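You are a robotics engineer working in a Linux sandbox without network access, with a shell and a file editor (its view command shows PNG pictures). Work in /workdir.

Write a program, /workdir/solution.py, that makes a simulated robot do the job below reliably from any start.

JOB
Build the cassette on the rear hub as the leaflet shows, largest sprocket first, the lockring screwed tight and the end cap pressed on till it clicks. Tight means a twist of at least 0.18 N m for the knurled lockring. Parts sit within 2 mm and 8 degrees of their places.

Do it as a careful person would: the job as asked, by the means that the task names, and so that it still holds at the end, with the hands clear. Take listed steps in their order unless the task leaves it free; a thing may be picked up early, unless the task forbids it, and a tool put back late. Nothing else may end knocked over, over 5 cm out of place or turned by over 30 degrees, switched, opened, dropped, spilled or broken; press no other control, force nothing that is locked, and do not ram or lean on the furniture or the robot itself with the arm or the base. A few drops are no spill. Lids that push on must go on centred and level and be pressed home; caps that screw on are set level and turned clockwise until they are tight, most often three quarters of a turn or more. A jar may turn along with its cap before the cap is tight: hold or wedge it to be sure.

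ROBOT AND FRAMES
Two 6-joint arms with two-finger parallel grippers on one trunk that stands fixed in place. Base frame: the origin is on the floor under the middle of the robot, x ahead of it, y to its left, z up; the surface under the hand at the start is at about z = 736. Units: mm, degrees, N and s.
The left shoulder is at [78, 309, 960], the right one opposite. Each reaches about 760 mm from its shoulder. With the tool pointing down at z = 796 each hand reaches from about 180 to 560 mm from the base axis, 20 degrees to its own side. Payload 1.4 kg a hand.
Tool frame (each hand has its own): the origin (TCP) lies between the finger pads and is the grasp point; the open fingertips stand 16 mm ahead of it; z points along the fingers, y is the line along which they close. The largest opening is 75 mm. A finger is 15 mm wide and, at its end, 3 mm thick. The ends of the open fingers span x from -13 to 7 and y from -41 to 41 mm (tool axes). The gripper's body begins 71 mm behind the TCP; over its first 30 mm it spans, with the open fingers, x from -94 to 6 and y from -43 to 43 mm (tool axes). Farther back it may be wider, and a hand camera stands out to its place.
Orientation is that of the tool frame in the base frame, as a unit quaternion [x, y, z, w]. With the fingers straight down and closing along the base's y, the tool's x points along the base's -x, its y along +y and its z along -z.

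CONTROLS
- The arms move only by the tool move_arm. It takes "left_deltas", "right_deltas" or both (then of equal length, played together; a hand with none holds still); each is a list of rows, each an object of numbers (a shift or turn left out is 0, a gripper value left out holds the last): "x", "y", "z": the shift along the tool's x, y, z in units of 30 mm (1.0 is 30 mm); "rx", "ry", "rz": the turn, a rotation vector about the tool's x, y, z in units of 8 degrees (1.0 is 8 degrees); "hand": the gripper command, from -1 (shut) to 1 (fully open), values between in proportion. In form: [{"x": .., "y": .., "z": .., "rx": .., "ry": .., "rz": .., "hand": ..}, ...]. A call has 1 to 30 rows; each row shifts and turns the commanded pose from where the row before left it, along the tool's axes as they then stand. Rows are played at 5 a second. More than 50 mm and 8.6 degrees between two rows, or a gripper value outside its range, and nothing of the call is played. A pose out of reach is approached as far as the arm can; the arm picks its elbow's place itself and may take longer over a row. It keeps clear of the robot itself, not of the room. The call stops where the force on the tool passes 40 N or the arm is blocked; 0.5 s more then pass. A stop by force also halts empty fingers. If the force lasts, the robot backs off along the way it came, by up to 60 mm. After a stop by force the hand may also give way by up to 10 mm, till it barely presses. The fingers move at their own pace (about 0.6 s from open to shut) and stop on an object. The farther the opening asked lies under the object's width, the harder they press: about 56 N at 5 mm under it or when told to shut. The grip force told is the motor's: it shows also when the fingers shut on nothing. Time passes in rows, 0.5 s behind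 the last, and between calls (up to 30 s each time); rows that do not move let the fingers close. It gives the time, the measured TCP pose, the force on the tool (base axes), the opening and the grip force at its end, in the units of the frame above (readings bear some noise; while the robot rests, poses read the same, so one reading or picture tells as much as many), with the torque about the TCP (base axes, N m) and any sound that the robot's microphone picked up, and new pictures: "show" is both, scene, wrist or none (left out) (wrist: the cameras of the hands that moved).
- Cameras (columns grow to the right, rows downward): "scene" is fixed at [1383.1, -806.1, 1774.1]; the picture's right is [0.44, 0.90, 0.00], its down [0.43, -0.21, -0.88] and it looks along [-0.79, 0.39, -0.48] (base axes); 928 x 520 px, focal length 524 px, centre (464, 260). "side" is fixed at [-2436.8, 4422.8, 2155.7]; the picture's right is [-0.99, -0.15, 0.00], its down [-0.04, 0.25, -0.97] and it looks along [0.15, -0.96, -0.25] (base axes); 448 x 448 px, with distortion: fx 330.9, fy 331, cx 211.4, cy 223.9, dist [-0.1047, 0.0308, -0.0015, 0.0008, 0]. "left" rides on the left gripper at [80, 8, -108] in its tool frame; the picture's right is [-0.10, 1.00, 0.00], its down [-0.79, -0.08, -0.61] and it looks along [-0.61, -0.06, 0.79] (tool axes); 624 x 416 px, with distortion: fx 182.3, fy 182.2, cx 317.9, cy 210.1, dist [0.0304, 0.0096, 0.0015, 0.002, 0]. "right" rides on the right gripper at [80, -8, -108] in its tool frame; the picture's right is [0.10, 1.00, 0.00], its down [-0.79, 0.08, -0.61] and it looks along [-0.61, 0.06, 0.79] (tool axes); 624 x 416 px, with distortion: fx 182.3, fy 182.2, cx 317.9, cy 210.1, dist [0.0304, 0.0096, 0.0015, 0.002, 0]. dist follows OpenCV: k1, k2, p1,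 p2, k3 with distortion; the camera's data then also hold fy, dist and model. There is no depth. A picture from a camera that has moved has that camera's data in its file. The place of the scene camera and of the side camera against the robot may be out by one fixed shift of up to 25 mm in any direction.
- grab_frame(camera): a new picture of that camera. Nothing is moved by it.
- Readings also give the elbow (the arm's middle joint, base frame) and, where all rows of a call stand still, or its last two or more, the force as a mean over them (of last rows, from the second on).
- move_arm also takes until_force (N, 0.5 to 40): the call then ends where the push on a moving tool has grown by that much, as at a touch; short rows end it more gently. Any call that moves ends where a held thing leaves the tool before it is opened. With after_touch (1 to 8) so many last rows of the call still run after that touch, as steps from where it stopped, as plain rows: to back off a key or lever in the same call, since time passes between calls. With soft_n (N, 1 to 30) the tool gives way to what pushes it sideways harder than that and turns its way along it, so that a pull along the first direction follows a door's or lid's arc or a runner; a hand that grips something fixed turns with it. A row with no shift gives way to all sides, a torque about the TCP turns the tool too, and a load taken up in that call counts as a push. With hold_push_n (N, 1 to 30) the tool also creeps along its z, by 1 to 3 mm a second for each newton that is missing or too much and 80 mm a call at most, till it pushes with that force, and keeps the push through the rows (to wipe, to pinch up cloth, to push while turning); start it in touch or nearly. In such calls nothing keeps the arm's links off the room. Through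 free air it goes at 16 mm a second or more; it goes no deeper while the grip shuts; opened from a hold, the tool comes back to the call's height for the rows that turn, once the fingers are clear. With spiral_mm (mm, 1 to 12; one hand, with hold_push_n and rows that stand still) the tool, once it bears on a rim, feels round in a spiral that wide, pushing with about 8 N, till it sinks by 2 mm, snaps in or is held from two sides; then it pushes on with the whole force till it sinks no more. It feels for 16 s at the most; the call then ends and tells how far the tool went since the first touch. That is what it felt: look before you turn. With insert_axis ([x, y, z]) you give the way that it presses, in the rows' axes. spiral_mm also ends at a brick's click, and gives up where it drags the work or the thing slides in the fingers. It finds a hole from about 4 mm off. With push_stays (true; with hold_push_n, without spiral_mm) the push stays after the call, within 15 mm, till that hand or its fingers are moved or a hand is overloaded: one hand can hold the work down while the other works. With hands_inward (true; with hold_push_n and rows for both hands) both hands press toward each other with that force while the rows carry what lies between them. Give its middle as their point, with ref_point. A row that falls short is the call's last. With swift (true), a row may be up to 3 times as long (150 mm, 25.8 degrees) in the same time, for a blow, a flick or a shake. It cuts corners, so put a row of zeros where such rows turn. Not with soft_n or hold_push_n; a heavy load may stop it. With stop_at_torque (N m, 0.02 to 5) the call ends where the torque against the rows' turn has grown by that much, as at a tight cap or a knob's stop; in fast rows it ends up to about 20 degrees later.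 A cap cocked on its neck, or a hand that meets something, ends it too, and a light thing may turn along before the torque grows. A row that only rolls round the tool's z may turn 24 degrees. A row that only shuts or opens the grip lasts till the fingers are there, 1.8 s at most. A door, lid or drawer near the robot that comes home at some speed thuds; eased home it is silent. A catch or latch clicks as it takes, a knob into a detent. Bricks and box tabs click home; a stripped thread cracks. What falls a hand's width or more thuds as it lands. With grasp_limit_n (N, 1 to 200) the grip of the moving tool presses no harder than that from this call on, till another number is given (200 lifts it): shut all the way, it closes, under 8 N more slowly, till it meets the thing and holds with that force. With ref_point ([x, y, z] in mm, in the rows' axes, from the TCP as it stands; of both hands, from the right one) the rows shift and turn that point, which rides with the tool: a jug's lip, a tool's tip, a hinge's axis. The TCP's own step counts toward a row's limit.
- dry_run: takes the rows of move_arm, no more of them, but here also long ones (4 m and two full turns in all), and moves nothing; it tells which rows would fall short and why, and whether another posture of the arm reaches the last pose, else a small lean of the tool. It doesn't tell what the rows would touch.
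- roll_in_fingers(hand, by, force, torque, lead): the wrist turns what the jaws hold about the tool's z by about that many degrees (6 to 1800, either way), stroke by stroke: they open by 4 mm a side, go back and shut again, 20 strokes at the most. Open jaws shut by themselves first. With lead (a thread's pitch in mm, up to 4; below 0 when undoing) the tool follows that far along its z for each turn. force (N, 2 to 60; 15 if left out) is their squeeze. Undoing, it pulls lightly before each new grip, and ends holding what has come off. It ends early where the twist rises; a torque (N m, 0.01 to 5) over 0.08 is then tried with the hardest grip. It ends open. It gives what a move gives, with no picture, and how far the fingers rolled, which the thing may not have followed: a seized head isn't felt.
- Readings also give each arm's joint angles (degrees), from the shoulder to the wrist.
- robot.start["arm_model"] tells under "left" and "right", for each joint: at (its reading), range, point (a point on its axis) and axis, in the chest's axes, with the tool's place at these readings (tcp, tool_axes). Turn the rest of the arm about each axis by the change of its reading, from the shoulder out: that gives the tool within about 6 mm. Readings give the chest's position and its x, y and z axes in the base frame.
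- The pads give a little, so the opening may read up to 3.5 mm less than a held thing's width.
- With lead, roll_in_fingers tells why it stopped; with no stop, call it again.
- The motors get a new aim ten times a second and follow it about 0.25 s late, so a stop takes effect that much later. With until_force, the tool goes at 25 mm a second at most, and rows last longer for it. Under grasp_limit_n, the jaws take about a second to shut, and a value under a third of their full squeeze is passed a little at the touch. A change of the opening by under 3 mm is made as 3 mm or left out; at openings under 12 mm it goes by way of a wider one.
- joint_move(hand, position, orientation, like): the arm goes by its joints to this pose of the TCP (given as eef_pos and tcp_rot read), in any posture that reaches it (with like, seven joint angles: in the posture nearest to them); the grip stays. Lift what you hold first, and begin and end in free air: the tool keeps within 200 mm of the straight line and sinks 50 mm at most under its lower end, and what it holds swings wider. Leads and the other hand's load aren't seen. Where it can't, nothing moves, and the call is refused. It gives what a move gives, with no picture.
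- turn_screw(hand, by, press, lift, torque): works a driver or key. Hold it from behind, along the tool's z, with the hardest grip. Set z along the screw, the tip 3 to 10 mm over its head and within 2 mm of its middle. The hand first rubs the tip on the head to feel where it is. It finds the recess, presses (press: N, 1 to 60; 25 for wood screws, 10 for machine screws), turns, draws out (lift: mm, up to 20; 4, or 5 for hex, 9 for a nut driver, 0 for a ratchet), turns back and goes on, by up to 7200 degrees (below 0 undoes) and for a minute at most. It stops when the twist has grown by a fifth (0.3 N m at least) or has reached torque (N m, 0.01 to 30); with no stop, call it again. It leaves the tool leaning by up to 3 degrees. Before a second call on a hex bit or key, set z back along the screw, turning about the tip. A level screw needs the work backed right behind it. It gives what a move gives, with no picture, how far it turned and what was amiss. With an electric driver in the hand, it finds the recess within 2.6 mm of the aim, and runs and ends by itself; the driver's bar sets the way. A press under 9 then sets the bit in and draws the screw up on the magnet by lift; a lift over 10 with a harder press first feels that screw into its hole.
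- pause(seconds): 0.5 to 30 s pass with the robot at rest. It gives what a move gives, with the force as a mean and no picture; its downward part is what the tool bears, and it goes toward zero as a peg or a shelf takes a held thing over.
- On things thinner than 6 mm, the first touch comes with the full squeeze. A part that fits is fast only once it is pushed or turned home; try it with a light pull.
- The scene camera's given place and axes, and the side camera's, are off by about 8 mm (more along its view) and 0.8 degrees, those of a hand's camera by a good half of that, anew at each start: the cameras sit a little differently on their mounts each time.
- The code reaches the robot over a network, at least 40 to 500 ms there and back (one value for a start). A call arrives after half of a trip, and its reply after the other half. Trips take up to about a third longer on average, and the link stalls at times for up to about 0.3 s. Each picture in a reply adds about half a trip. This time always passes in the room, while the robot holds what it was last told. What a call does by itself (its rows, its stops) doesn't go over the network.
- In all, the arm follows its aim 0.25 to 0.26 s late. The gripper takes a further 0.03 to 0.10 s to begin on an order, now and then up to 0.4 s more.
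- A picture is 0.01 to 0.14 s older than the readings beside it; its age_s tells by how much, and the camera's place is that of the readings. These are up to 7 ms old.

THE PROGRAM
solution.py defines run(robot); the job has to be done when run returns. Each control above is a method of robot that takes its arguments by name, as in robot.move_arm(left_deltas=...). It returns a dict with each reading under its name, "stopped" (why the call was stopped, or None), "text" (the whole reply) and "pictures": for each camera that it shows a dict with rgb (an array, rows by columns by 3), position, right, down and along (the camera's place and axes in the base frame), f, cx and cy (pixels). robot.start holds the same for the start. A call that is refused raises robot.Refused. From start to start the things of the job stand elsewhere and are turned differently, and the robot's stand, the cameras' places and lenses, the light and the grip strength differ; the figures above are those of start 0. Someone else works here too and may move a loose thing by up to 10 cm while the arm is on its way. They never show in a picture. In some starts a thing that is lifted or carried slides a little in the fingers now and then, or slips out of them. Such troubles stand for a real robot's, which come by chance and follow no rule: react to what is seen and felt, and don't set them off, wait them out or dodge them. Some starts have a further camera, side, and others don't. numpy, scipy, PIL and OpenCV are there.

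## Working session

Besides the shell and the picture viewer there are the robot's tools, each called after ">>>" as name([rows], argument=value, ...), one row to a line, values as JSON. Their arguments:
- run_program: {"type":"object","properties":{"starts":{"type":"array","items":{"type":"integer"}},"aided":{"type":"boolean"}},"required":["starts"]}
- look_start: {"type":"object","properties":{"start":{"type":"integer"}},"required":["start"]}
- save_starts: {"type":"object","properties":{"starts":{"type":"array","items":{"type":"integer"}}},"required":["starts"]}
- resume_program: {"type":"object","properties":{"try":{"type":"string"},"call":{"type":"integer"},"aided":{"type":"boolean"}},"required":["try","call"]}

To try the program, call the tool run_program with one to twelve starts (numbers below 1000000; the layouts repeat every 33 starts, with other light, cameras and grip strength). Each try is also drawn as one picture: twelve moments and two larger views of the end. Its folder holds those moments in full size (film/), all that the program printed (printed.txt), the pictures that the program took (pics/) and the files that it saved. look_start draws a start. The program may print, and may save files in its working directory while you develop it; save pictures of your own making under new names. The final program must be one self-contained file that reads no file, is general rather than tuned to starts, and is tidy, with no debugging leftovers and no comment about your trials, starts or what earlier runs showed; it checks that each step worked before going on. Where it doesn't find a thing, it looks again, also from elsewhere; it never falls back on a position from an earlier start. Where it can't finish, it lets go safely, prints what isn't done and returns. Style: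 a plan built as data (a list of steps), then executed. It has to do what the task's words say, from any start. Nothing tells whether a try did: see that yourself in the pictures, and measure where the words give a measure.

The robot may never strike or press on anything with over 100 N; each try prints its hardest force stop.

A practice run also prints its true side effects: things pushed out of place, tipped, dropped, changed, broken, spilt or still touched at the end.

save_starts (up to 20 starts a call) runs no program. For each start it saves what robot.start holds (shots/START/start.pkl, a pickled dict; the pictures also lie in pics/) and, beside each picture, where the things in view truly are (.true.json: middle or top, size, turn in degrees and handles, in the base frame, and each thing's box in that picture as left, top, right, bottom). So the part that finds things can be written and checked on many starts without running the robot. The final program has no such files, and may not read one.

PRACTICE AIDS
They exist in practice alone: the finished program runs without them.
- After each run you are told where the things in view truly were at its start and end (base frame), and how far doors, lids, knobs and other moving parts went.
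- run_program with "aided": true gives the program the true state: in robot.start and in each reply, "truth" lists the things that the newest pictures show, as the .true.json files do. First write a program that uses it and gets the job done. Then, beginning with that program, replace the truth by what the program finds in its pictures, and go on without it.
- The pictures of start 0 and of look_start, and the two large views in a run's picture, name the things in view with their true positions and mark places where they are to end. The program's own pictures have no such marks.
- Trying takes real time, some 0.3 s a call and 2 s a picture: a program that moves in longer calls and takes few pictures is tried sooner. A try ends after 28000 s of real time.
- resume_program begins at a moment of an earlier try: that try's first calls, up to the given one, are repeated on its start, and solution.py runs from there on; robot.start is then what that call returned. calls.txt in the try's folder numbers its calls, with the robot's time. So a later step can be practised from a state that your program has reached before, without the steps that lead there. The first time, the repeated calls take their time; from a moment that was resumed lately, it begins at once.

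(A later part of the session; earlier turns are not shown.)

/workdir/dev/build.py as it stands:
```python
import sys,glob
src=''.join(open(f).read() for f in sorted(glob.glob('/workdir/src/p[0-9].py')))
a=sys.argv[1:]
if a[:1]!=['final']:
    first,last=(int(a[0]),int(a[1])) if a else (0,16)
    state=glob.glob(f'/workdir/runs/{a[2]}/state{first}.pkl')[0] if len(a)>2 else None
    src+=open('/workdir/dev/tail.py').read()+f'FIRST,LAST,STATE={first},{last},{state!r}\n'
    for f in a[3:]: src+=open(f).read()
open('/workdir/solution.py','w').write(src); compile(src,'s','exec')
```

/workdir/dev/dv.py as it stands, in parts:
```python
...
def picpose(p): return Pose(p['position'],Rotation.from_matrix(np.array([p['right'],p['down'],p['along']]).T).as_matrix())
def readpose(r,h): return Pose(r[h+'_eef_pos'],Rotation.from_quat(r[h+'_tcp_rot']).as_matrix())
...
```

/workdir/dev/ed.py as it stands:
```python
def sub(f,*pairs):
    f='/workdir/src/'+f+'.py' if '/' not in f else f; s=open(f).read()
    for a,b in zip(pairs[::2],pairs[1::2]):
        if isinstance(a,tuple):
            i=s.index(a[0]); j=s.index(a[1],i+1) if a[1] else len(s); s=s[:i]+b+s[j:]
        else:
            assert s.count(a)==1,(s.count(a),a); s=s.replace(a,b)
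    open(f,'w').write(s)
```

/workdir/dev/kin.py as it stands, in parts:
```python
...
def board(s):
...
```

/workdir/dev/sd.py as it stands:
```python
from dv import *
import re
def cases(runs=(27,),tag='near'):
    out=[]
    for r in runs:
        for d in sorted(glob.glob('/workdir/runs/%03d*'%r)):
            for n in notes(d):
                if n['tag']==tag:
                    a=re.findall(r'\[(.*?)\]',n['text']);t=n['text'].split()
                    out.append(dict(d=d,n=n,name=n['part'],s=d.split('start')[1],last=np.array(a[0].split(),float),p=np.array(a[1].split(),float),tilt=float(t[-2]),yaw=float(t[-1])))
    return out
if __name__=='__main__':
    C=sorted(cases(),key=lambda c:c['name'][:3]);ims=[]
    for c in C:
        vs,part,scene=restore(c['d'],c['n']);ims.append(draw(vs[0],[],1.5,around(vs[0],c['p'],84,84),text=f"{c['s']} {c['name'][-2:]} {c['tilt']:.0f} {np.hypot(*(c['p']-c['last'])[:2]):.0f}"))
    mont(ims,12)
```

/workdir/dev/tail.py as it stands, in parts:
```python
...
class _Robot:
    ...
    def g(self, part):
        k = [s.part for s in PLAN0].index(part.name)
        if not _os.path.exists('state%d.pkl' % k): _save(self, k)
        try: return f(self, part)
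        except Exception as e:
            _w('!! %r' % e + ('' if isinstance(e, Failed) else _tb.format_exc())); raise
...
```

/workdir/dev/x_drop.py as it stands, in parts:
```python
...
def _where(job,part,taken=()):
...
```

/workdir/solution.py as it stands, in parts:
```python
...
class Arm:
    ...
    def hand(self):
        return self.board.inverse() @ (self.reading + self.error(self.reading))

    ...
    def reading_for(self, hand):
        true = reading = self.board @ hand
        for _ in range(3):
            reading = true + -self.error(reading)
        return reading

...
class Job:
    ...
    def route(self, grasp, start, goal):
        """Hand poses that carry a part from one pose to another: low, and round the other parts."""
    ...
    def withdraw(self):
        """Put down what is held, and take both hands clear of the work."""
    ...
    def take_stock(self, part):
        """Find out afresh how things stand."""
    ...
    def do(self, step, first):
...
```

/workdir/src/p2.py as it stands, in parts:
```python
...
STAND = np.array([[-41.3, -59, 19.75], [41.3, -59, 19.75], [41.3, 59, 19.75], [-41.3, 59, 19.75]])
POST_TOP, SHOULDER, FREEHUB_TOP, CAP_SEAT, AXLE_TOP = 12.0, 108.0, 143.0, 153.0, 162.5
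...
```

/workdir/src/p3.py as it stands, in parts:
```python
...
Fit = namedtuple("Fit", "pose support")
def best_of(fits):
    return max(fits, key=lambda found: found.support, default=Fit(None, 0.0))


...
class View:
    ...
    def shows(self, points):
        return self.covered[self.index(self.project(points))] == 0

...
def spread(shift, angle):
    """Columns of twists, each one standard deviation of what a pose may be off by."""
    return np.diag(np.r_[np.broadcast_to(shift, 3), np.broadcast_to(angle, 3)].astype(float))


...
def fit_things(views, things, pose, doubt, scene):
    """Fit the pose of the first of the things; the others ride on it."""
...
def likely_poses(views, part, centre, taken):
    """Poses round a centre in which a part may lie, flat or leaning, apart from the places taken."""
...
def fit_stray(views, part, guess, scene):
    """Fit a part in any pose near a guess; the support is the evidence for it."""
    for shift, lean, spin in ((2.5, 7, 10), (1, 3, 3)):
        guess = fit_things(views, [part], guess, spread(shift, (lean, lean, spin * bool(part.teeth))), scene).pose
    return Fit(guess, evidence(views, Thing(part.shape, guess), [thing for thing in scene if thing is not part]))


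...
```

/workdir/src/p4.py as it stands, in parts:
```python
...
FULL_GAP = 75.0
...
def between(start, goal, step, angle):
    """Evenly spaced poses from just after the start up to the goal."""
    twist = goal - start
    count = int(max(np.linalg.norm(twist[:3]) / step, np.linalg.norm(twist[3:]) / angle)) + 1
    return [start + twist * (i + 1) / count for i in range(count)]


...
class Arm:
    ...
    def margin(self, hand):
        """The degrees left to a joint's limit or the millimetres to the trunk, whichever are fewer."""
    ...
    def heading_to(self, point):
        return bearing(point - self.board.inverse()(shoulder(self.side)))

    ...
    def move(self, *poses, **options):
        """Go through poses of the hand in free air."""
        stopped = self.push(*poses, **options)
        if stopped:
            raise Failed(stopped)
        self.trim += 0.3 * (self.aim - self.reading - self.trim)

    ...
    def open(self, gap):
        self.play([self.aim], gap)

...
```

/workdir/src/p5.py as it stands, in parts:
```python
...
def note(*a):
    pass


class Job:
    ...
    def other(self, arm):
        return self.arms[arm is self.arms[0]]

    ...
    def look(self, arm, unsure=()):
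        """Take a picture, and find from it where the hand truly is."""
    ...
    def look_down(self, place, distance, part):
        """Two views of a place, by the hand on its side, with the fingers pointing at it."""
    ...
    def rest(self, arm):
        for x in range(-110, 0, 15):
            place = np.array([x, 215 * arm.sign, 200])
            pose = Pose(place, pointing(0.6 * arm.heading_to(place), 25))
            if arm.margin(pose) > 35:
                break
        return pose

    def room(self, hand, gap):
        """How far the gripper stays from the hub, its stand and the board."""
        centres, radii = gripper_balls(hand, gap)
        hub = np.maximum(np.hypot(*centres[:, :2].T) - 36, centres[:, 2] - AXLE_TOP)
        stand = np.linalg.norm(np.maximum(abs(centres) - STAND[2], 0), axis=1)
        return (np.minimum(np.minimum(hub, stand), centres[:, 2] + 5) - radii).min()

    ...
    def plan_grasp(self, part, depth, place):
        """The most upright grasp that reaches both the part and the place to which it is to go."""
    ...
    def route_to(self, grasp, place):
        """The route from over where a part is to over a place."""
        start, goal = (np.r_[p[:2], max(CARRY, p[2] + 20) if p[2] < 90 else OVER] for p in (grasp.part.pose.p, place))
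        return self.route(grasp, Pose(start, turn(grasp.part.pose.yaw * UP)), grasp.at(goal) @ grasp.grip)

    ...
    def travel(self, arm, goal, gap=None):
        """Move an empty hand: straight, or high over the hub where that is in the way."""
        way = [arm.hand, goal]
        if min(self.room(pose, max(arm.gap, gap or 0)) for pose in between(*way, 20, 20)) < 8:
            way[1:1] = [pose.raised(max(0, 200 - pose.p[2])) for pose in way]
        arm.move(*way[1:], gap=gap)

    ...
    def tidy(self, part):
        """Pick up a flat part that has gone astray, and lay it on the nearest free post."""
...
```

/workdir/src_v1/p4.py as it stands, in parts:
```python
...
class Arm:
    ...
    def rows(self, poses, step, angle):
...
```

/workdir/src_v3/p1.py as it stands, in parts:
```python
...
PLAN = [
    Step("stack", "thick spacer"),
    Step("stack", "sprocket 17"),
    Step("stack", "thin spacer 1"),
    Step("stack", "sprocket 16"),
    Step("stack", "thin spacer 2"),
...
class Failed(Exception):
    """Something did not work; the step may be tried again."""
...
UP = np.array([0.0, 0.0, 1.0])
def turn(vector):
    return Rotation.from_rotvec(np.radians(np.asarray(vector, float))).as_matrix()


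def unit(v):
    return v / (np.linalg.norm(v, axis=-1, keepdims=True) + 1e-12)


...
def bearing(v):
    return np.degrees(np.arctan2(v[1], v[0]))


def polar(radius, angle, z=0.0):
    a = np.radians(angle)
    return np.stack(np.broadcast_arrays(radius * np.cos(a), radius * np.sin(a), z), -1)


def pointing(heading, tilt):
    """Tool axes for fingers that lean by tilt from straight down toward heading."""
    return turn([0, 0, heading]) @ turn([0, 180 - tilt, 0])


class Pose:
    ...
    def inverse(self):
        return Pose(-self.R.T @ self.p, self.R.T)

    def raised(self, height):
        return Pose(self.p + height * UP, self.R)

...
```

```bash
cd /workdir/dev; export OMP_NUM_THREADS=1; python - <<'E'
from ed import sub
sub('p3','(random.random(count) < 0.65)','(random.random(count) < 0.65 * (part.radius > part.height))',
'        leans = leans[kept] + scatter * random.normal(size=(len(kept), 3)) * [3, 3, 0]','        leans = leans[kept] + scatter * random.normal(size=(len(kept), 3)) * [3, 3, 0] * (leans[kept] != 0)','(0, 10))','(0, 14))')
sub('p5','for post in self.board[1:]])','for post in self.board[1:-2]])',
('    def look_down(','    # ---- planning'),'''    def viewpoint(self, place, aside):
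        """The arm and the pose that give the steepest close view of a place, from one side."""
        options = []
        for arm, share, back, height, tilt in itertools.product(
                self.arms, (1, 0.5), (-30, 0, 40, 80, 120), (85, 120, 160, 200), range(-5, 46, 5)):
            heading = arm.heading_to(place) + share * aside
            pose = Pose(place + polar(-back, heading, height), pointing(heading, tilt))
            sight = place - pose(arm.mount.p)
            if arm.sign * place[1] > -40 and 0.22 < -unit(sight) @ pose.R[:, 0] < 0.7:
                options.append(((1 + share) * sight[2] / (sight @ sight), arm, pose))
        for _, arm, pose in sorted(options, key=lambda option: option[0]):
            if arm.margin(pose) > 15 and self.room(pose, FULL_GAP) > 15:
                return arm, pose
        arm = self.arms[int(place[1] < 0)]
        return arm, self.rest(arm)

    def look_for(self, part, place, guess):
        """Look at a place from two sides, and fit the part in whatever pose it shows."""
        views = []
        for aside in (-28, 28):
            arm, pose = self.viewpoint(place, aside)
            self.travel(arm, pose, FULL_GAP)
            views.append(self.look(arm, [part]))
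            self.travel(arm, self.rest(arm))
        guesses = [guess, Pose(part.post)]
        if np.hypot(*place[:2]) < 15 and place[2] > SHOULDER - 5:
            guesses += [Pose(height * UP) for height in np.arange(self.top, AXLE_TOP, 6)]
            guesses += [Pose(137 * UP, turn(polar(28, angle))) for angle in range(0, 360, 60)]
        else:
            taken = np.array([other.pose.p for other in self.parts.values() if other is not part])
            guesses += likely_poses(views, part, place, taken)
        fits = [fit_stray(views, part, guess, self.scene) for guess in guesses]
        found = best_of(fits)
        # A sprocket's teeth fit in many ways, its notches in only one of them.
        turns = [found.pose @ Pose(R=turn(angle * UP)) for angle in np.arange(0, 359, 360 / max(part.teeth, 1))]
        found = Fit(best_of(fit_things(views, [part], pose, spread(0.3, 0.5), self.scene) for pose in turns).pose, found.support)
        part.pose = found.pose
        note("stray", part, views, place, sorted(round(f.support, 2) for f in fits)[-4:], found.pose.p, found.pose.lean)
        return found

    def locate(self, part):
        """Find a part again: first round where it was last, then all over the board."""
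        last, best = part.pose, Fit(None, 0.0)
        places = [last.p * [1, 1, 0], (self.top + 15) * UP]
        places += [np.array([x, y, 0.0]) for x in (-85, 75) for y in (-270, -110, 110, 270)]
        for count, place in enumerate(sorted(places, key=lambda place: np.linalg.norm(place - last.p))):
            found = self.look_for(part, place, last)
            if found.support > 0.4:
                best = best_of([best, self.look_for(part, found.pose.p, found.pose)])
            if best.support > 0.56 - 0.01 * count:
                part.pose = best.pose
                return
            part.pose = last
        raise Failed(f"the {part.name} was not found")

''',
('    def travel(','    def take_hold'),'''    def travel(self, arm, goal, gap=None):
        """Move an empty hand: straight, or over or round the hub where that is in the way."""
        def corners(pose):
            high = pose.raised(max(0, 195 - pose.p[2]))
            aside = pose + np.array([0, 100 * arm.sign, 30, 0, 0, 0])
            return [high] if np.hypot(*pose.p[:2]) < 50 else [pose, high, aside]

        def trouble(way):
            passed = [pose for a, b in zip(way, way[1:]) for pose in between(a, b, 20, 20)]
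            return sum(0.1 + max(0, 8 - self.room(pose, max(arm.gap, gap or 0)), -arm.margin(pose)) for pose in passed)
        ways = [(arm.hand, a, b, goal) for a in corners(arm.hand) for b in corners(goal)]
        arm.move(*min(ways, key=trouble)[1:], gap=gap)

''',
"        return min(np.min(apart), (abs(ends) - STAND[2]).max(1).min())","        return min(np.min(apart), (abs(ends) - STAND[2]).max(1).min(), ends[:, 2].min() - min(0, grasp.part.pose.p[2]) + 3)",
"stay from the stand, the posts and the other parts","stay from the stand, the board, the posts and the other parts")
E
cat > t27.py <<'E'
from sd import *
import kin,dv
class R: pass
log=[];dv.note=lambda *a: log.append(a)
def one(x):
    s,n,p,Rm,sup=x
    r=R();r.start=pickle.load(open(f'/workdir/shots/0/start.pkl','rb'));job=Job(r);o,_,y=kin.board(int(s))
    for a in job.arms: a.belief[:4]=(*o,y);a.mount=readpose(r.start,a.side).inverse()@picpose(r.start["pictures"][a.side])
    part=job.parts[n];part.pose=Pose(p,Rm)
    for st in PLAN:
        if st.part==n: break
        q=job.parts[st.part];q.pose=Pose(job.top*UP);job.top+=q.height*q.flat;job.built.append(q)
    def th(g): job.g=g;job.pick=part.pose@g.grip.inverse()
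    job.take_hold=th
    class Done(Exception): pass
    def carry(g,r): raise Done
    job.carry=carry;t=time.time()
    try:
        if part.flat: job.tidy(part)
        else: th(job.plan_grasp(part,3.5,FREEHUB_TOP*UP));job.route_to(job.g,FREEHUB_TOP*UP);raise Done
    except Done:
        k=job.pick;return f"{s} {n[:1]}{n[-2:]} l{part.pose.lean:.0f} {job.g.arm.side[0]}{log[-2][4] if log[-1][0]=='route' else ''} r{np.degrees(np.arcsin(k.R[2,1])):.0f} {time.time()-t:.0f}s" if part.pose.lean>5 or time.time()-t>3 else f"{log[-2][4]}"
    except Failed as e: return f"{s} {n} {p.round()} l{part.pose.lean:.0f} {bearing(Rm[:,2]):.0f} FAIL {str(e)[10:15]} {time.time()-t:.0f}s"
from multiprocessing import Pool
print(*Pool(2).map(one,pickle.load(open('/tmp/poses.pkl','rb'))),sep=' | ')
E
python t27.py
```

```text
0 eap l7 r30 r-4 0s | 20 | 35 | 45 | 48 end cap [-54. -75.  10.] l84 45 FAIL take  0s | 35 | 25 | 45 | 40 | 13 lng l7 r20 r-1 0s | 18 lockring [  -9. -103.   12.] l37 89 FAIL take  0s | 21 lng l6 r15 r0 0s | 23 lng l35 r25 r-10 0s | 39 lng l38 r30 r24 0s | 45 | 35 | 7 lng l31 r25 r22 0s | 30 | 30 | 0 s11 l26 l20 r-0 0s | 30 | 13 sprocket 16 [ 1. 78. 13.] l21 89 FAIL take  0s | 13 s13 l20 l35 r14 0s | 13 s11 l19 l45 r6 0s | 5 | 18 s17 l13 l20 r-3 0s | 5 | 5 | 5 | 21 s11 l27 l20 r-2 0s | 5 | 23 s15 l19 l15 r-4 0s | 20 | 5 | 39 s12 l17 l15 r-7 0s | 39 sprocket 16 [59. 42. 13.] l22 -1 FAIL take  0s | 15 | 20 | 48 s17 l16 l15 r2 0s | 30 | 57 sprocket 16 [-122.   23.    0.] l0 55 FAIL carry 0s | 57 s14 l22 l15 r1 0s | 5 | 7 s17 l13 l15 r-6 0s | 20 | 5 | 25 | 35 | 0 t 2 l28 r45 r-1 0s | 20 | 10 | 10 | 13 t 6 l31 r15 r-1 0s | 10 | 45 | 20 | 10 | 21 thin spacer 6 [ 18. -49.  20.] l0 100 FAIL take  0s | 21 t 2 l22 r10 r-2 0s | 10 | 10 | 10 | 20 | 10 | 10 | 39 t 6 l13 l15 r0 0s |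 48 thin spacer 5 [   5. -100.    9.] l46 21 FAIL take  0s | 48 t 3 l25 r25 r7 0s | 48 t 2 l12 r45 r10 0s | 15 | 20 | 10 | 5 | 20 | 10 | 89 t 6 l48 l30 r3 0s | 20 | 15
```

```bash
cd /workdir/dev; export OMP_NUM_THREADS=1; python - <<'E'
from ed import sub
sub('p5','3 * (depth < 2)','4 * (depth < 2.5)')
E
cat > x_slip.py <<'E'

_carry=Job.carry
def _cy(job,g,route):
    arm=g.arm
    if g.part.name in job.dropped or (route[-1]@g.grip).p[2]<150 or job.rs.random()>P_SLIP(g.part):
        return _carry(job,g,route)
    job.dropped.append(g.part.name);arm.move(arm.hand.raised(10));path=[arm.aim]
    for pose in route: path+=between(path[-1],arm.reading_for(pose)+arm.trim,30,7)
    k=job.rs.integers(1,len(path));rows=[]
    for pose in path[1:k+3][:30]:
        tw=(arm.aim.inverse()@pose-Pose())/[30,30,30,8,8,8];rows.append(dict(zip(("x","y","z","rx","ry","rz"),tw.tolist())));arm.aim=pose
    rows[min(k,len(rows)-1)]['hand']=1
    job.reply=job.robot.move_arm(**{arm.side+'_deltas':rows});job.reply=job.robot.pause(seconds=2)
    note('drop',g.part,k,len(path),*_where(job,g.part));raise Failed('dropped')
Job.carry=_cy
_loc=Job.locate
def _lc(job,part):
    try: _loc(job,part)
    finally: note('located',part,part.pose.p,part.pose.lean,'true',*_where(job,part))
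Job.locate=_lc
def _run(robot):
    global print
    print=lambda *a: None
    job=Job(robot);job.dropped=[];job.rs=np.random.default_rng(SEED+int(robot.start['right_eef_pos'][0]*10))
    for step in PLAN:
        try: job.do(step,step is PLAN[0]);note('done',step.part)
        except Failed as e: note('GAVEUP',step.part);job.take_stock(job.parts[step.part])
    job.withdraw()
E
cat > rc.py <<'E'
import sys,glob,re
for d in sorted(glob.glob('/workdir/runs/%03d_*'%int(sys.argv[1]))):
    cur=[];ok=[];print(d[14:],end=' ')
    for l in open(d+'/log.txt'):
        l=re.sub(r'(\d)\.\d+',r'\1',l.strip().replace('sprocket ','T').replace(' spacer',''))
        if l.startswith(('drop','located')): cur.append(re.sub(r'^(\w)\w+ [^[]*',r'\1',l))
        if l.startswith(('!! ','!!!')) and not l.startswith(('!! Failed','!! dropped')): cur.append(l[:70])
        if 'passed its limit' in l: cur.append('!FORCE'+l.split()[0])
        if l.startswith(('done','GAVEUP')):
            if l[0]=='G' or any(c[0]=='!' for c in cur): print('\n   ',l,' '.join(cur)[:420],end='')
            elif cur: ok.append(l[5:]+'/'+cur[0].split()[-2])
            cur=[]
    print('\n    ok:',', '.join(ok),cur or '')
E
python build.py 0 14; cat x_drop.py x_slip.py >> ../solution.py; echo "SEED=0;P_SLIP=lambda p:0.5" >> ../solution.py
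```

```text
(no output)
```

>>> run_program(starts=[0,7,35,48,89,21], aided=true)

```text
start 0: the program ran to its end; ended at 3524 s after 2288 calls; force stops 0; side effects: none; picture: runs/028_start0/film.png
truly, at the start (base frame, mm): thick spacer middle [479.0, -200.0, 762.0], turned -94.0 degrees; seventeen tooth sprocket middle [614.0, 277.0, 761.0], turned -63.0 degrees; thin spacer middle [389.0, -114.0, 761.0], turned -94.0 degrees; sixteen tooth sprocket middle [422.0, 290.0, 761.0], turned -86.0 degrees; thin spacer middle [384.0, -194.0, 761.0], turned -94.0 degrees; fifteen tooth sprocket middle [512.0, 193.0, 761.0], turned -109.0 degrees; thin spacer middle [378.0, -274.0, 761.0], turned -94.0 degrees; fourteen tooth sprocket middle [410.0, 110.0, 761.0], turned -132.0 degrees; thin spacer middle [473.0, -280.0, 761.0], turned -94.0 degrees; thirteen tooth sprocket middle [601.0, 97.0, 761.0], turned -155.0 degrees; thin spacer middle [568.0, -287.0, 761.0], turned -94.0 degrees; twelve tooth sprocket middle [518.0, 283.0, 761.0], turned -178.0 degrees; thin spacer middle [574.0, -207.0, 761.0], turned -94.0 degrees; eleven tooth sprocket middle [416.0, 200.0, 761.0], turned 159.0 degrees; knurled lockring middle [484.0, -121.0, 762.0], turned -4.0 degrees; axle end cap middle [579.0, -127.0, 762.0], turned -4.0 degrees
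truly, at the end (base frame, mm): seventeen tooth sprocket middle [502.0, -7.0, 861.0], turned -96.0 degrees; thin spacer middle [391.0, -114.0, 761.0], turned -93.0 degrees; sixteen tooth sprocket middle [502.0, -7.0, 863.0], turned -36.0 degrees; thin spacer middle [502.0, -6.0, 884.0], turned -92.0 degrees; fifteen tooth sprocket middle [502.0, -6.0, 867.0], turned -155.0 degrees; fourteen tooth sprocket middle [502.0, -6.0, 872.0], turned -96.0 degrees; thin spacer middle [502.0, -7.0, 879.0], turned -55.0 degrees; thirteen tooth sprocket middle [502.0, -7.0, 877.0], turned -153.0 degrees; twelve tooth sprocket middle [502.0, -7.0, 882.0], turned 146.0 degrees; eleven tooth sprocket middle [502.0, -7.0, 887.0], turned 146.0 degrees; knurled lockring middle [483.0, -120.0, 762.0], turned 1.0 degrees; axle end cap middle [579.0, -127.0, 762.0], turned -4.0 degrees; freehub stand middle [502.0, -7.0, 829.0], turned -94.0 degrees; cassette kit board middle [492.0, -6.0, 759.0], turned -94.0 degrees; folded blue t-shirt middle [644.0, -485.0, 788.0], turned -94.0 degrees; folded blue t-shirt middle [645.0, -484.0, 766.0], turned -93.0 degrees

start 7: the program ran to its end; ended at 2494 s after 1602 calls; force stops 0; side effects: none; picture: runs/028_start7/film.png
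truly, at the start (base frame, mm): thick spacer middle [406.0, -121.0, 771.0], turned -87.0 degrees; seventeen tooth sprocket middle [485.0, 368.0, 769.0], turned -56.0 degrees; thin spacer middle [308.0, -46.0, 770.0], turned -87.0 degrees; sixteen tooth sprocket middle [294.0, 359.0, 769.0], turned -79.0 degrees; thin spacer middle [311.0, -126.0, 770.0], turned -87.0 degrees; fifteen tooth sprocket middle [394.0, 273.0, 769.0], turned -102.0 degrees; thin spacer middle [315.0, -206.0, 770.0], turned -87.0 degrees; fourteen tooth sprocket middle [302.0, 179.0, 769.0], turned -125.0 degrees; thin spacer middle [410.0, -201.0, 770.0], turned -87.0 degrees; thirteen tooth sprocket middle [494.0, 188.0, 769.0], turned -148.0 degrees; thin spacer middle [505.0, -197.0, 770.0], turned -87.0 degrees; twelve tooth sprocket middle [390.0, 363.0, 769.0], turned -171.0 degrees; thin spacer middle [501.0, -117.0, 770.0], turned -87.0 degrees; eleven tooth sprocket middle [298.0, 269.0, 769.0], turned 166.0 degrees; knurled lockring middle [403.0, -41.0, 771.0], turned 3.0 degrees; axle end cap middle [497.0, -37.0, 771.0], turned 3.0 degrees
truly, at the end (base frame, mm): seventeen tooth sprocket middle [407.0, 74.0, 870.0], turned -147.0 degrees; sixteen tooth sprocket middle [407.0, 74.0, 875.0], turned -147.0 degrees; thin spacer middle [407.0, 74.0, 896.0], turned -155.0 degrees; fifteen tooth sprocket middle [407.0, 74.0, 879.0], turned -147.0 degrees; fourteen tooth sprocket middle [407.0, 74.0, 884.0], turned -147.0 degrees; thirteen tooth sprocket middle [407.0, 74.0, 889.0], turned 153.0 degrees; twelve tooth sprocket middle [407.0, 74.0, 894.0], turned 93.0 degrees; eleven tooth sprocket middle [407.0, 74.0, 899.0], turned 153.0 degrees; knurled lockring middle [403.0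, -41.0, 771.0], turned 3.0 degrees; axle end cap middle [497.0, -37.0, 771.0], turned 3.0 degrees; freehub stand middle [407.0, 74.0, 838.0], turned -87.0 degrees; cassette kit board middle [397.0, 73.0, 768.0], turned -87.0 degrees; folded blue t-shirt middle [603.0, -385.0, 796.0], turned -87.0 degrees; folded blue t-shirt middle [604.0, -384.0, 775.0], turned -86.0 degrees; cassette leaflet middle [709.0, 177.0, 877.0], turned -97.0 degrees; blue t-shirt middle [566.0, 580.0, 776.0], its own corners (two of the hem, then the upper outer ends) [[489.0, 569.0, 746.0], [560.0, 583.0, 746.0], [622.0, 481.0, 746.0], [509.0, 653.0, 746.0]], the middle of its top edge [652.0, 560.0, 750.0], 20% lying open

start 35: the program ran to its end; ended at 2702 s after 1747 calls; force stops 0; side effects: none; picture: runs/028_start35/film.png
truly, at the start (base frame, mm): thick spacer middle [499.0, -95.0, 774.0], turned -83.0 degrees; seventeen tooth sprocket middle [544.0, 398.0, 772.0], turned -52.0 degrees; thin spacer middle [396.0, -27.0, 773.0], turned -83.0 degrees; sixteen tooth sprocket middle [353.0, 376.0, 772.0], turned -75.0 degrees; thin spacer middle [405.0, -106.0, 773.0], turned -83.0 degrees; fifteen tooth sprocket middle [459.0, 298.0, 772.0], turned -98.0 degrees; thin spacer middle [414.0, -186.0, 773.0], turned -83.0 degrees; fourteen tooth sprocket middle [374.0, 197.0, 772.0], turned -121.0 degrees; thin spacer middle [509.0, -175.0, 773.0], turned -83.0 degrees; thirteen tooth sprocket middle [565.0, 220.0, 772.0], turned -144.0 degrees; twelve tooth sprocket middle [449.0, 387.0, 772.0], turned -167.0 degrees; thin spacer middle [594.0, -84.0, 773.0], turned -83.0 degrees; eleven tooth sprocket middle [364.0, 287.0, 772.0], turned 170.0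 degrees; knurled lockring middle [490.0, -16.0, 774.0], turned 7.0 degrees; axle end cap middle [584.0, -5.0, 774.0], turned 7.0 degrees; freehub stand middle [486.0, 100.0, 841.0], turned -83.0 degrees
truly, at the end (base frame, mm): thick spacer middle [486.0, 99.0, 870.0], turned -50.0 degrees; seventeen tooth sprocket middle [487.0, 100.0, 873.0], turned -82.0 degrees; sixteen tooth sprocket middle [486.0, 100.0, 878.0], turned -144.0 degrees; thin spacer middle [567.0, 221.0, 773.0], turned 80.0 degrees; fifteen tooth sprocket middle [486.0, 99.0, 882.0], turned -83.0 degrees; fourteen tooth sprocket middle [486.0, 100.0, 884.0], turned -143.0 degrees; thin spacer middle [487.0, 100.0, 893.0], turned -9.0 degrees; thirteen tooth sprocket middle [487.0, 100.0, 889.0], turned -143.0 degrees; thin spacer middle [508.0, 56.0, 781.0], turned -56.0 degrees; twelve tooth sprocket middle [487.0, 100.0, 891.0], turned 157.0 degrees; eleven tooth sprocket middle [486.0, 100.0, 896.0], turned 157.0 degrees; knurled lockring middle [490.0, -16.0, 774.0], turned 7.0 degrees; axle end cap middle [584.0, -5.0, 774.0], turned 7.0 degrees; freehub stand middle [487.0, 100.0, 841.0], turned -83.0 degrees; cassette kit board middle [477.0, 98.0, 771.0], turned -83.0 degrees; folded blue t-shirt middle [714.0, -344.0, 799.0], turned -83.0 degrees

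start 48: the program ran to its end; ended at 1590 s after 1284 calls; force stops 0; side effects: none; picture: runs/028_start48/film.png
truly, at the start (base frame, mm): thick spacer middle [506.0, -68.0, 773.0], turned -84.0 degrees; seventeen tooth sprocket middle [557.0, 424.0, 772.0], turned -53.0 degrees; thin spacer middle [403.0, 1.0, 773.0], turned -84.0 degrees; sixteen tooth sprocket middle [366.0, 405.0, 772.0], turned -76.0 degrees; thin spacer middle [411.0, -78.0, 773.0], turned -84.0 degrees; fifteen tooth sprocket middle [471.0, 325.0, 772.0], turned -99.0 degrees; thin spacer middle [420.0, -158.0, 773.0], turned -84.0 degrees; fourteen tooth sprocket middle [385.0, 226.0, 772.0], turned -122.0 degrees; thin spacer middle [514.0, -148.0, 773.0], turned -84.0 degrees; thirteen tooth sprocket middle [576.0, 245.0, 772.0], turned -145.0 degrees; thin spacer middle [609.0, -138.0, 773.0], turned -84.0 degrees; twelve tooth sprocket middle [462.0, 415.0, 772.0], turned -168.0 degrees; thin spacer middle [600.0, -59.0, 773.0], turned -84.0 degrees; eleven tooth sprocket middle [376.0, 315.0, 772.0], turned 169.0 degrees; knurled lockring middle [498.0, 11.0, 773.0], turned 6.0 degrees; axle end cap middle [592.0, 21.0, 774.0], turned 6.0 degrees
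truly, at the end (base frame, mm): seventeen tooth sprocket middle [496.0, 127.0, 872.0], turned -83.0 degrees; sixteen tooth sprocket middle [496.0, 127.0, 877.0], turned -144.0 degrees; thin spacer middle [496.0, 126.0, 899.0], turned -75.0 degrees; fifteen tooth sprocket middle [496.0, 127.0, 882.0], turned -84.0 degrees; fourteen tooth sprocket middle [496.0, 126.0, 887.0], turned -144.0 degrees; thin spacer middle [496.0, 126.0, 894.0], turned -133.0 degrees; thirteen tooth sprocket middle [496.0, 127.0, 891.0], turned -143.0 degrees; twelve tooth sprocket middle [496.0, 126.0, 896.0], turned 156.0 degrees; eleven tooth sprocket middle [496.0, 127.0, 901.0], turned 157.0 degrees; knurled lockring middle [498.0, 11.0, 773.0], turned 6.0 degrees; axle end cap middle [592.0, 21.0, 774.0], turned 6.0 degrees; freehub stand middle [496.0, 127.0, 840.0], turned -84.0 degrees; cassette kit board middle [486.0, 126.0, 771.0], turned -84.0 degrees; folded blue t-shirt middle [717.0, -321.0, 799.0], turned -84.0 degrees; folded blue t-shirt middle [718.0, -320.0, 778.0], turned -83.0 degrees; folded blue t-shirt middle [723.0, -327.0, 757.0], turned -85.0 degrees

start 89: the program ran to its end; ended at 2020 s after 1461 calls; force stops 1, the hardest at 107 N; side effects: none; picture: runs/028_start89/film.png
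truly, at the start (base frame, mm): thick spacer middle [519.0, -216.0, 775.0], turned -86.0 degrees; seventeen tooth sprocket middle [589.0, 275.0, 774.0], turned -55.0 degrees; thin spacer middle [419.0, -142.0, 775.0], turned -86.0 degrees; sixteen tooth sprocket middle [397.0, 262.0, 774.0], turned -78.0 degrees; thin spacer middle [424.0, -222.0, 775.0], turned -86.0 degrees; fifteen tooth sprocket middle [499.0, 178.0, 774.0], turned -101.0 degrees; thin spacer middle [430.0, -302.0, 775.0], turned -86.0 degrees; fourteen tooth sprocket middle [409.0, 82.0, 774.0], turned -124.0 degrees; thin spacer middle [524.0, -296.0, 775.0], turned -86.0 degrees; thirteen tooth sprocket middle [601.0, 95.0, 774.0], turned -147.0 degrees; twelve tooth sprocket middle [493.0, 268.0, 774.0], turned -170.0 degrees; thin spacer middle [614.0, -210.0, 775.0], turned -86.0 degrees; eleven tooth sprocket middle [403.0, 172.0, 774.0], turned 167.0 degrees; knurled lockring middle [514.0, -136.0, 776.0], turned 4.0 degrees; axle end cap middle [609.0, -130.0, 776.0], turned 4.0 degrees; freehub stand middle [516.0, -21.0, 842.0], turned -86.0 degrees
truly, at the end (base frame, mm): seventeen tooth sprocket middle [517.0, -24.0, 874.0], turned -88.0 degrees; sixteen tooth sprocket middle [517.0, -24.0, 879.0], turned -88.0 degrees; thin spacer middle [517.0, -24.0, 898.0], turned -69.0 degrees; fifteen tooth sprocket middle [517.0, -24.0, 884.0], turned -148.0 degrees; fourteen tooth sprocket middle [517.0, -24.0, 889.0], turned -148.0 degrees; thin spacer middle [626.0, -209.0, 772.0], turned -85.0 degrees; thirteen tooth sprocket middle [517.0, -24.0, 894.0], turned -148.0 degrees; twelve tooth sprocket middle [517.0, -24.0, 895.0], turned 92.0 degrees; eleven tooth sprocket middle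 [546.0, 70.0, 762.0], turned 168.0 degrees; knurled lockring middle [514.0, -136.0, 776.0], turned 4.0 degrees; axle end cap middle [609.0, -130.0, 776.0], turned 4.0 degrees; freehub stand middle [517.0, -24.0, 842.0], turned -89.0 degrees; cassette kit board middle [506.0, -22.0, 773.0], turned -86.0 degrees; folded blue t-shirt middle [721.0, -476.0, 801.0], turned -86.0 degrees; folded blue t-shirt middle [722.0, -475.0, 780.0], turned -85.0 degrees; blue t-shirt middle [666.0, 488.0, 781.0], its own corners (two of the hem, then the upper outer ends) [[588.0, 476.0, 751.0], [660.0, 491.0, 751.0], [723.0, 391.0, 750.0], [607.0, 560.0, 750.0]], the middle of its top edge [752.0, 470.0, 754.0], 20% lying open

start 21: the program ran to its end; ended at 2948 s after 1904 calls; force stops 0; side effects: none; picture: runs/028_start21/film.png
truly, at the start (base frame, mm): thick spacer middle [399.0, -250.0, 763.0], turned -96.0 degrees; seventeen tooth sprocket middle [549.0, 223.0, 761.0], turned -65.0 degrees; thin spacer middle [312.0, -160.0, 762.0], turned -96.0 degrees; sixteen tooth sprocket middle [358.0, 242.0, 761.0], turned -88.0 degrees; thin spacer middle [304.0, -240.0, 762.0], turned -96.0 degrees; fifteen tooth sprocket middle [445.0, 143.0, 761.0], turned -111.0 degrees; thin spacer middle [296.0, -320.0, 762.0], turned -96.0 degrees; fourteen tooth sprocket middle [340.0, 63.0, 761.0], turned -134.0 degrees; thin spacer middle [391.0, -329.0, 762.0], turned -96.0 degrees; thirteen tooth sprocket middle [531.0, 44.0, 761.0], turned -157.0 degrees; thin spacer middle [485.0, -339.0, 762.0], turned -96.0 degrees; twelve tooth sprocket middle [454.0, 232.0, 761.0], turned -180.0 degrees; thin spacer middle [493.0, -259.0, 762.0], turned -96.0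 degrees; eleven tooth sprocket middle [349.0, 152.0, 761.0], turned 157.0 degrees; knurled lockring middle [407.0, -170.0, 763.0], turned -6.0 degrees; axle end cap middle [501.0, -180.0, 763.0], turned -6.0 degrees
truly, at the end (base frame, mm): seventeen tooth sprocket middle [311.0, -27.0, 749.0], turned -99.0 degrees; sixteen tooth sprocket middle [428.0, -56.0, 865.0], turned -96.0 degrees; thin spacer middle [429.0, -57.0, 883.0], turned -86.0 degrees; fifteen tooth sprocket middle [429.0, -57.0, 869.0], turned -156.0 degrees; fourteen tooth sprocket middle [429.0, -57.0, 874.0], turned -156.0 degrees; thin spacer middle [494.0, -260.0, 762.0], turned -34.0 degrees; thirteen tooth sprocket middle [428.0, -57.0, 879.0], turned -156.0 degrees; twelve tooth sprocket middle [428.0, -57.0, 881.0], turned -156.0 degrees; eleven tooth sprocket middle [428.0, -57.0, 886.0], turned 144.0 degrees; knurled lockring middle [407.0, -170.0, 763.0], turned -6.0 degrees; axle end cap middle [501.0, -180.0, 763.0], turned -6.0 degrees; freehub stand middle [429.0, -57.0, 830.0], turned -96.0 degrees; cassette kit board middle [419.0, -56.0, 760.0], turned -96.0 degrees; folded blue t-shirt middle [554.0, -539.0, 788.0], turned -96.0 degrees; folded blue t-shirt middle [556.0, -539.0, 767.0], turned -95.0 degrees; cassette leaflet middle [712.0, -210.0, 869.0], turned -95.0 degrees
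```

```bash
cd /workdir/dev && OMP_NUM_THREADS=1 python rc.py 28 | head -150; wc /workdir/src/*.py
```

```text
028_start0 
    done T17 !! the right arm does not reach l[91 290 12] 0 true [92 290 12] 0 -59 d[-115 11 -0] 0 -90 l[-114 11 0] 0 true [-115 11 -0] 0 -90 l[-8 -194 14] 5 true [-8 -193 13] 6 -101
    GAVEUP thin 1 d[-95 -65 -0] 0 -83 l[-95 -64 -0] 0 true [-95 -65 -0] 0 -83 l[-104 -114 12] 0 true [-103 -114 11] 0 -89 !! the thin 1 was not found l[-104 -114 12] 0 true [-103 -114 11] 0 -89 !! the thin 1 was not found l[-104 -114 12] 0 true [-103 -114 11] 0 -89 !! the thin 1 was not found l[-104 -114 12] 0 true [-103 -114 11] 0 -89 !! the thin 1 was not found
    done thin 5 d[41 -172 -0] 0 -72 l[47 -169 -0] 0 true [-103 -114 11] 0 -89 l[90 -191 10] 0 true [-103 -114 11] 0 -89 !! the thin 5 was not found l[100 -186 10] 3 true [-103 -114 11] 0 -89
    done T12 d[41 176 -0] 0 161 l[27 179 0] 0 true [41 176 -0] 0 161 !! the T12 could not be gripped l[-14 111 0] 1 true [-14 110 -0] 0 161 l[-98 109 14] 4 true [-97 109 13] 4 -173
    ok: thick/0, T16/2, thin 2/0, T15/158, thin 3/0, T14/0, T13/0, thin 6/0 
028_start21 
    GAVEUP T17 d[-119 17 -0] 0 -93 l[-120 19 95] 0 true [-119 17 -0] 0 -93 !! the right arm does not reach l[-120 19 95] 0 true [-119 17 -0] 0 -93 !! the right arm does not reach l[-120 19 95] 0 true [-119 17 -0] 0 -93 !! the right arm does not reach l[-120 19 95] 0 true [-119 17 -0] 0 -93 !! the right arm does not reach
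    done thin 1 d[-121 -61 0] 0 -83 l[-121 -61 -0] 1 true [-121 -61 0] 0 -83 l[-105 -115 11] 0 true [-104 -115 12] 0 -88 !! the thin 1 was not found l[-105 -115 11] 0 true [-104 -115 12] 0 -88 !! the thin 1 was not found l[-104 -114 10] 3 true [-104 -115 12] 0 -88
    done thin 3 d[38 -172 0] 0 -59 l[38 -171 0] 1 true [38 -172 0] 0 -59 l[-7 -193 2] 21 true [-9 -195 12] 0 -66 !! no way to take the thin 3 l[-9 -194 12] 9 true [-9 -195 12] 0 -66
    done thin 4 d[40 -109 0] 0 -61 l[40 -109 -0] 1 true [40 -109 0] 0 -61 l[85 -194 10] 0 true [85 -195 12] 0 -89 !! the thin 4 was not found l[86 -194 10] 1 true [85 -195 12] 0 -89
    GAVEUP thin 5 d[41 -107 0] 0 -51 l[41 -107 -0] 1 true [41 -107 0] 0 -51 l[85 -195 13] 0 true [85 -195 12] 0 -28 !! the thin 5 was not found l[85 -195 13] 0 true [85 -195 12] 0 -28 !! the thin 5 was not found l[85 -195 13] 0 true [85 -195 12] 0 -28 !! the thin 5 was not found l[85 -195 13] 0 true [85 -195 12] 0 -28 !! the thin 5 was not found
    ok: T16/0, T13/0, T12/23 
028_start35 
    done T16 d[29 113 -0] 0 -149 l[29 113 0] 0 true [29 113 -0] 0 -149 !! the T16 could not be gripped l[16 134 0] 0 true [16 134 -0] 0 -151 l[94 291 13] 5 true [95 291 13] 5 -136
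    GAVEUP thin 3 d[16 -45 20] 0 -62 l[15 -45 19] 2 true [16 -45 20] 0 -62 !! no way to take the thin 3 l[15 -45 19] 3 true [16 -45 20] 0 -62 !! no way to take the thin 3 l[15 -45 19] 2 true [16 -45 20] 0 -62 !! no way to take the thin 3 l[15 -45 19] 2 true [16 -45 20] 0 -62 !! no way to take the thin 3
    done thin 4 d[-97 -18 0] 0 -72 l[-96 -17 -1] 1 true [-97 -18 0] 0 -72 l[-103 -114 8] 17 true [-104 -114 12] 0 -78 !! no way to take the thin 4 l[-103 -114 10] 3 true [-104 -114 12] 0 -78
    GAVEUP thin 5 d[-67 -151 0] 0 -71 l[-68 -151 0] 2 true [-67 -151 0] 0 -71 l[323 102 1] 9 true [-104 -115 12] 0 -67 !! no way to take the thin 5 l[323 102 1] 9 true [-104 -115 12] 0 -67 !! the board is not where it was l[323 102 1] 9 true [-104 -115 12] 0 -67 !! the board is not where it was l[323 102 1] 9 true [-104 -115 12] 0 -67 !! the board is not where it was
    done thin 6 d[-128 -82 0] 0 61 l[-129 -82 0] 0 true [-128 -82 0] 0 61 l[-103 -117 13] 14 true [-103 -116 16] 7 12 !! the thin 6 did not go all the way down l[0 0 135] 2 true [0 -0 135] 0 58 l[0 0 131] 1 true [94 111 12] 0 73 !! no way to carry the thin 6 l[0 0 131] 0 true [94 111 12] 0 73
    ok: thick/0, T17/0, T15/15, T11/0 
028_start48 
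    done thick d[40 -110 -0] 0 -71 l[40 -110 0] 0 true [40 -110 -0] 0 -71 l[34 -193 0] 0 true [34 -193 -0] 0 -105 !! no way to take the thick l[34 -193 0] 0 true [34 -193 -0] 0 -105 l[-10 -194 12] 2 true [-9 -194 11] 0 -103
    done T15 !! stopped in row 9 (left hand): the held thing left the tool; the com l[-4 155 7] 13 true [-4 154 7] 13 -135 l[-4 200 12] 0 true [-5 200 12] 0 -73 d[-3 155 7] 13 -84 l[-3 155 7] 13 true [-3 155 7] 13 -84 l[-4 199 12] 0 true [-4 198 12] 0 -13 !! stopped in row 4 (left hand): the held thing left the tool; the com l[-6 175 9] 18 true [-5 174 10] 18 -17 l[-4 199 12] 0 true [-4 198 12] 0 -73
    done thin 6 !! the thin 6 does not go on l[0 0 138] 0 true [0 -0 138] 0 -80
    ok: thin 2/0, thin 5/180, T11/0 
028_start7 
    done T17 d[91 289 12] 0 -58 l[91 289 12] 0 true [91 289 12] 0 -58 !! the left arm does not reach l[92 290 12] 0 true [92 290 12] 0 -89
    done T12 d[39 110 -0] 0 149 l[39 110 0] 1 true [39 110 -0] 0 149 !! the board is not where it was l[44 105 0] 0 true [43 105 -0] 0 144 l[91 109 12] 0 true [92 110 12] 0 102
    done thin 6 d[-97 -128 9] 27 -89 l[-97 -127 8] 28 true [-97 -128 9] 27 -89 l[-105 -115 11] 0 true [-104 -114 12] 0 -159 !! the thin 6 was not found l[-104 -114 11] 3 true [-104 -114 12] 0 -159
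    ok: thin 1/0, thin 2/0, thin 3/0, thin 4/0, T13/0 
028_start89 
    done thin 1 d[-95 -64 0] 0 -85 l[-95 -64 -0] 0 true [-95 -64 0] 0 -85 !! the thin 1 is not where it was l[-76 0 -1] 0 true [-77 0 0] 0 -87 l[-105 -115 12] 4 true [-105 -115 12] 0 -76
    GAVEUP thin 5 d[40 -110 0] 0 -62 l[40 -109 -0] 0 true [40 -110 0] 0 -62 l[90 -195 11] 31 true [90 -195 10] 32 -85 !! no way to take the thin 5 l[90 -195 10] 31 true [90 -195 10] 32 -85 !! no way to take the thin 5 l[90 -195 10] 31 true [90 -195 10] 32 -85 !! no way to take the thin 5 l[90 -195 11] 31 true [90 -195 10] 32 -85 !! no way to take the thin 5
    done T12 d[2 104 -0] 0 151 l[2 104 0] 0 true [2 104 -0] 0 151 !! the T12 could not be gripped l[-16 139 0] 0 true [-16 139 -0] 0 81 l[-5 201 12] 0 true [-4 200 12] 0 103
    GAVEUP T11 d[-0 111 -0] 0 155 l[-0 111 0] 1 true [-0 111 -0] 0 155 !! the T11 could not be gripped l[11 94 0] 0 true [16 93 -0] 0 146 !! the T11 could not be gripped l[29 81 0] 0 true [33 79 -0] 0 144 !! the T11 could not be gripped l[13 80 0] 1 true [14 79 -0] 0 152 !FORCEc1428 !! the T11 could not be gripped
    ok: T15/0, thin 4/0, T13/0 
  106   361  3056 /workdir/src/p1.py
  191  1306  9820 /workdir/src/p2.py
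  286  1936 15418 /workdir/src/p3.py
  183   982  8111 /workdir/src/p4.py
  626  3727 32377 /workdir/src/p5.py
 1392  8312 68782 total
```

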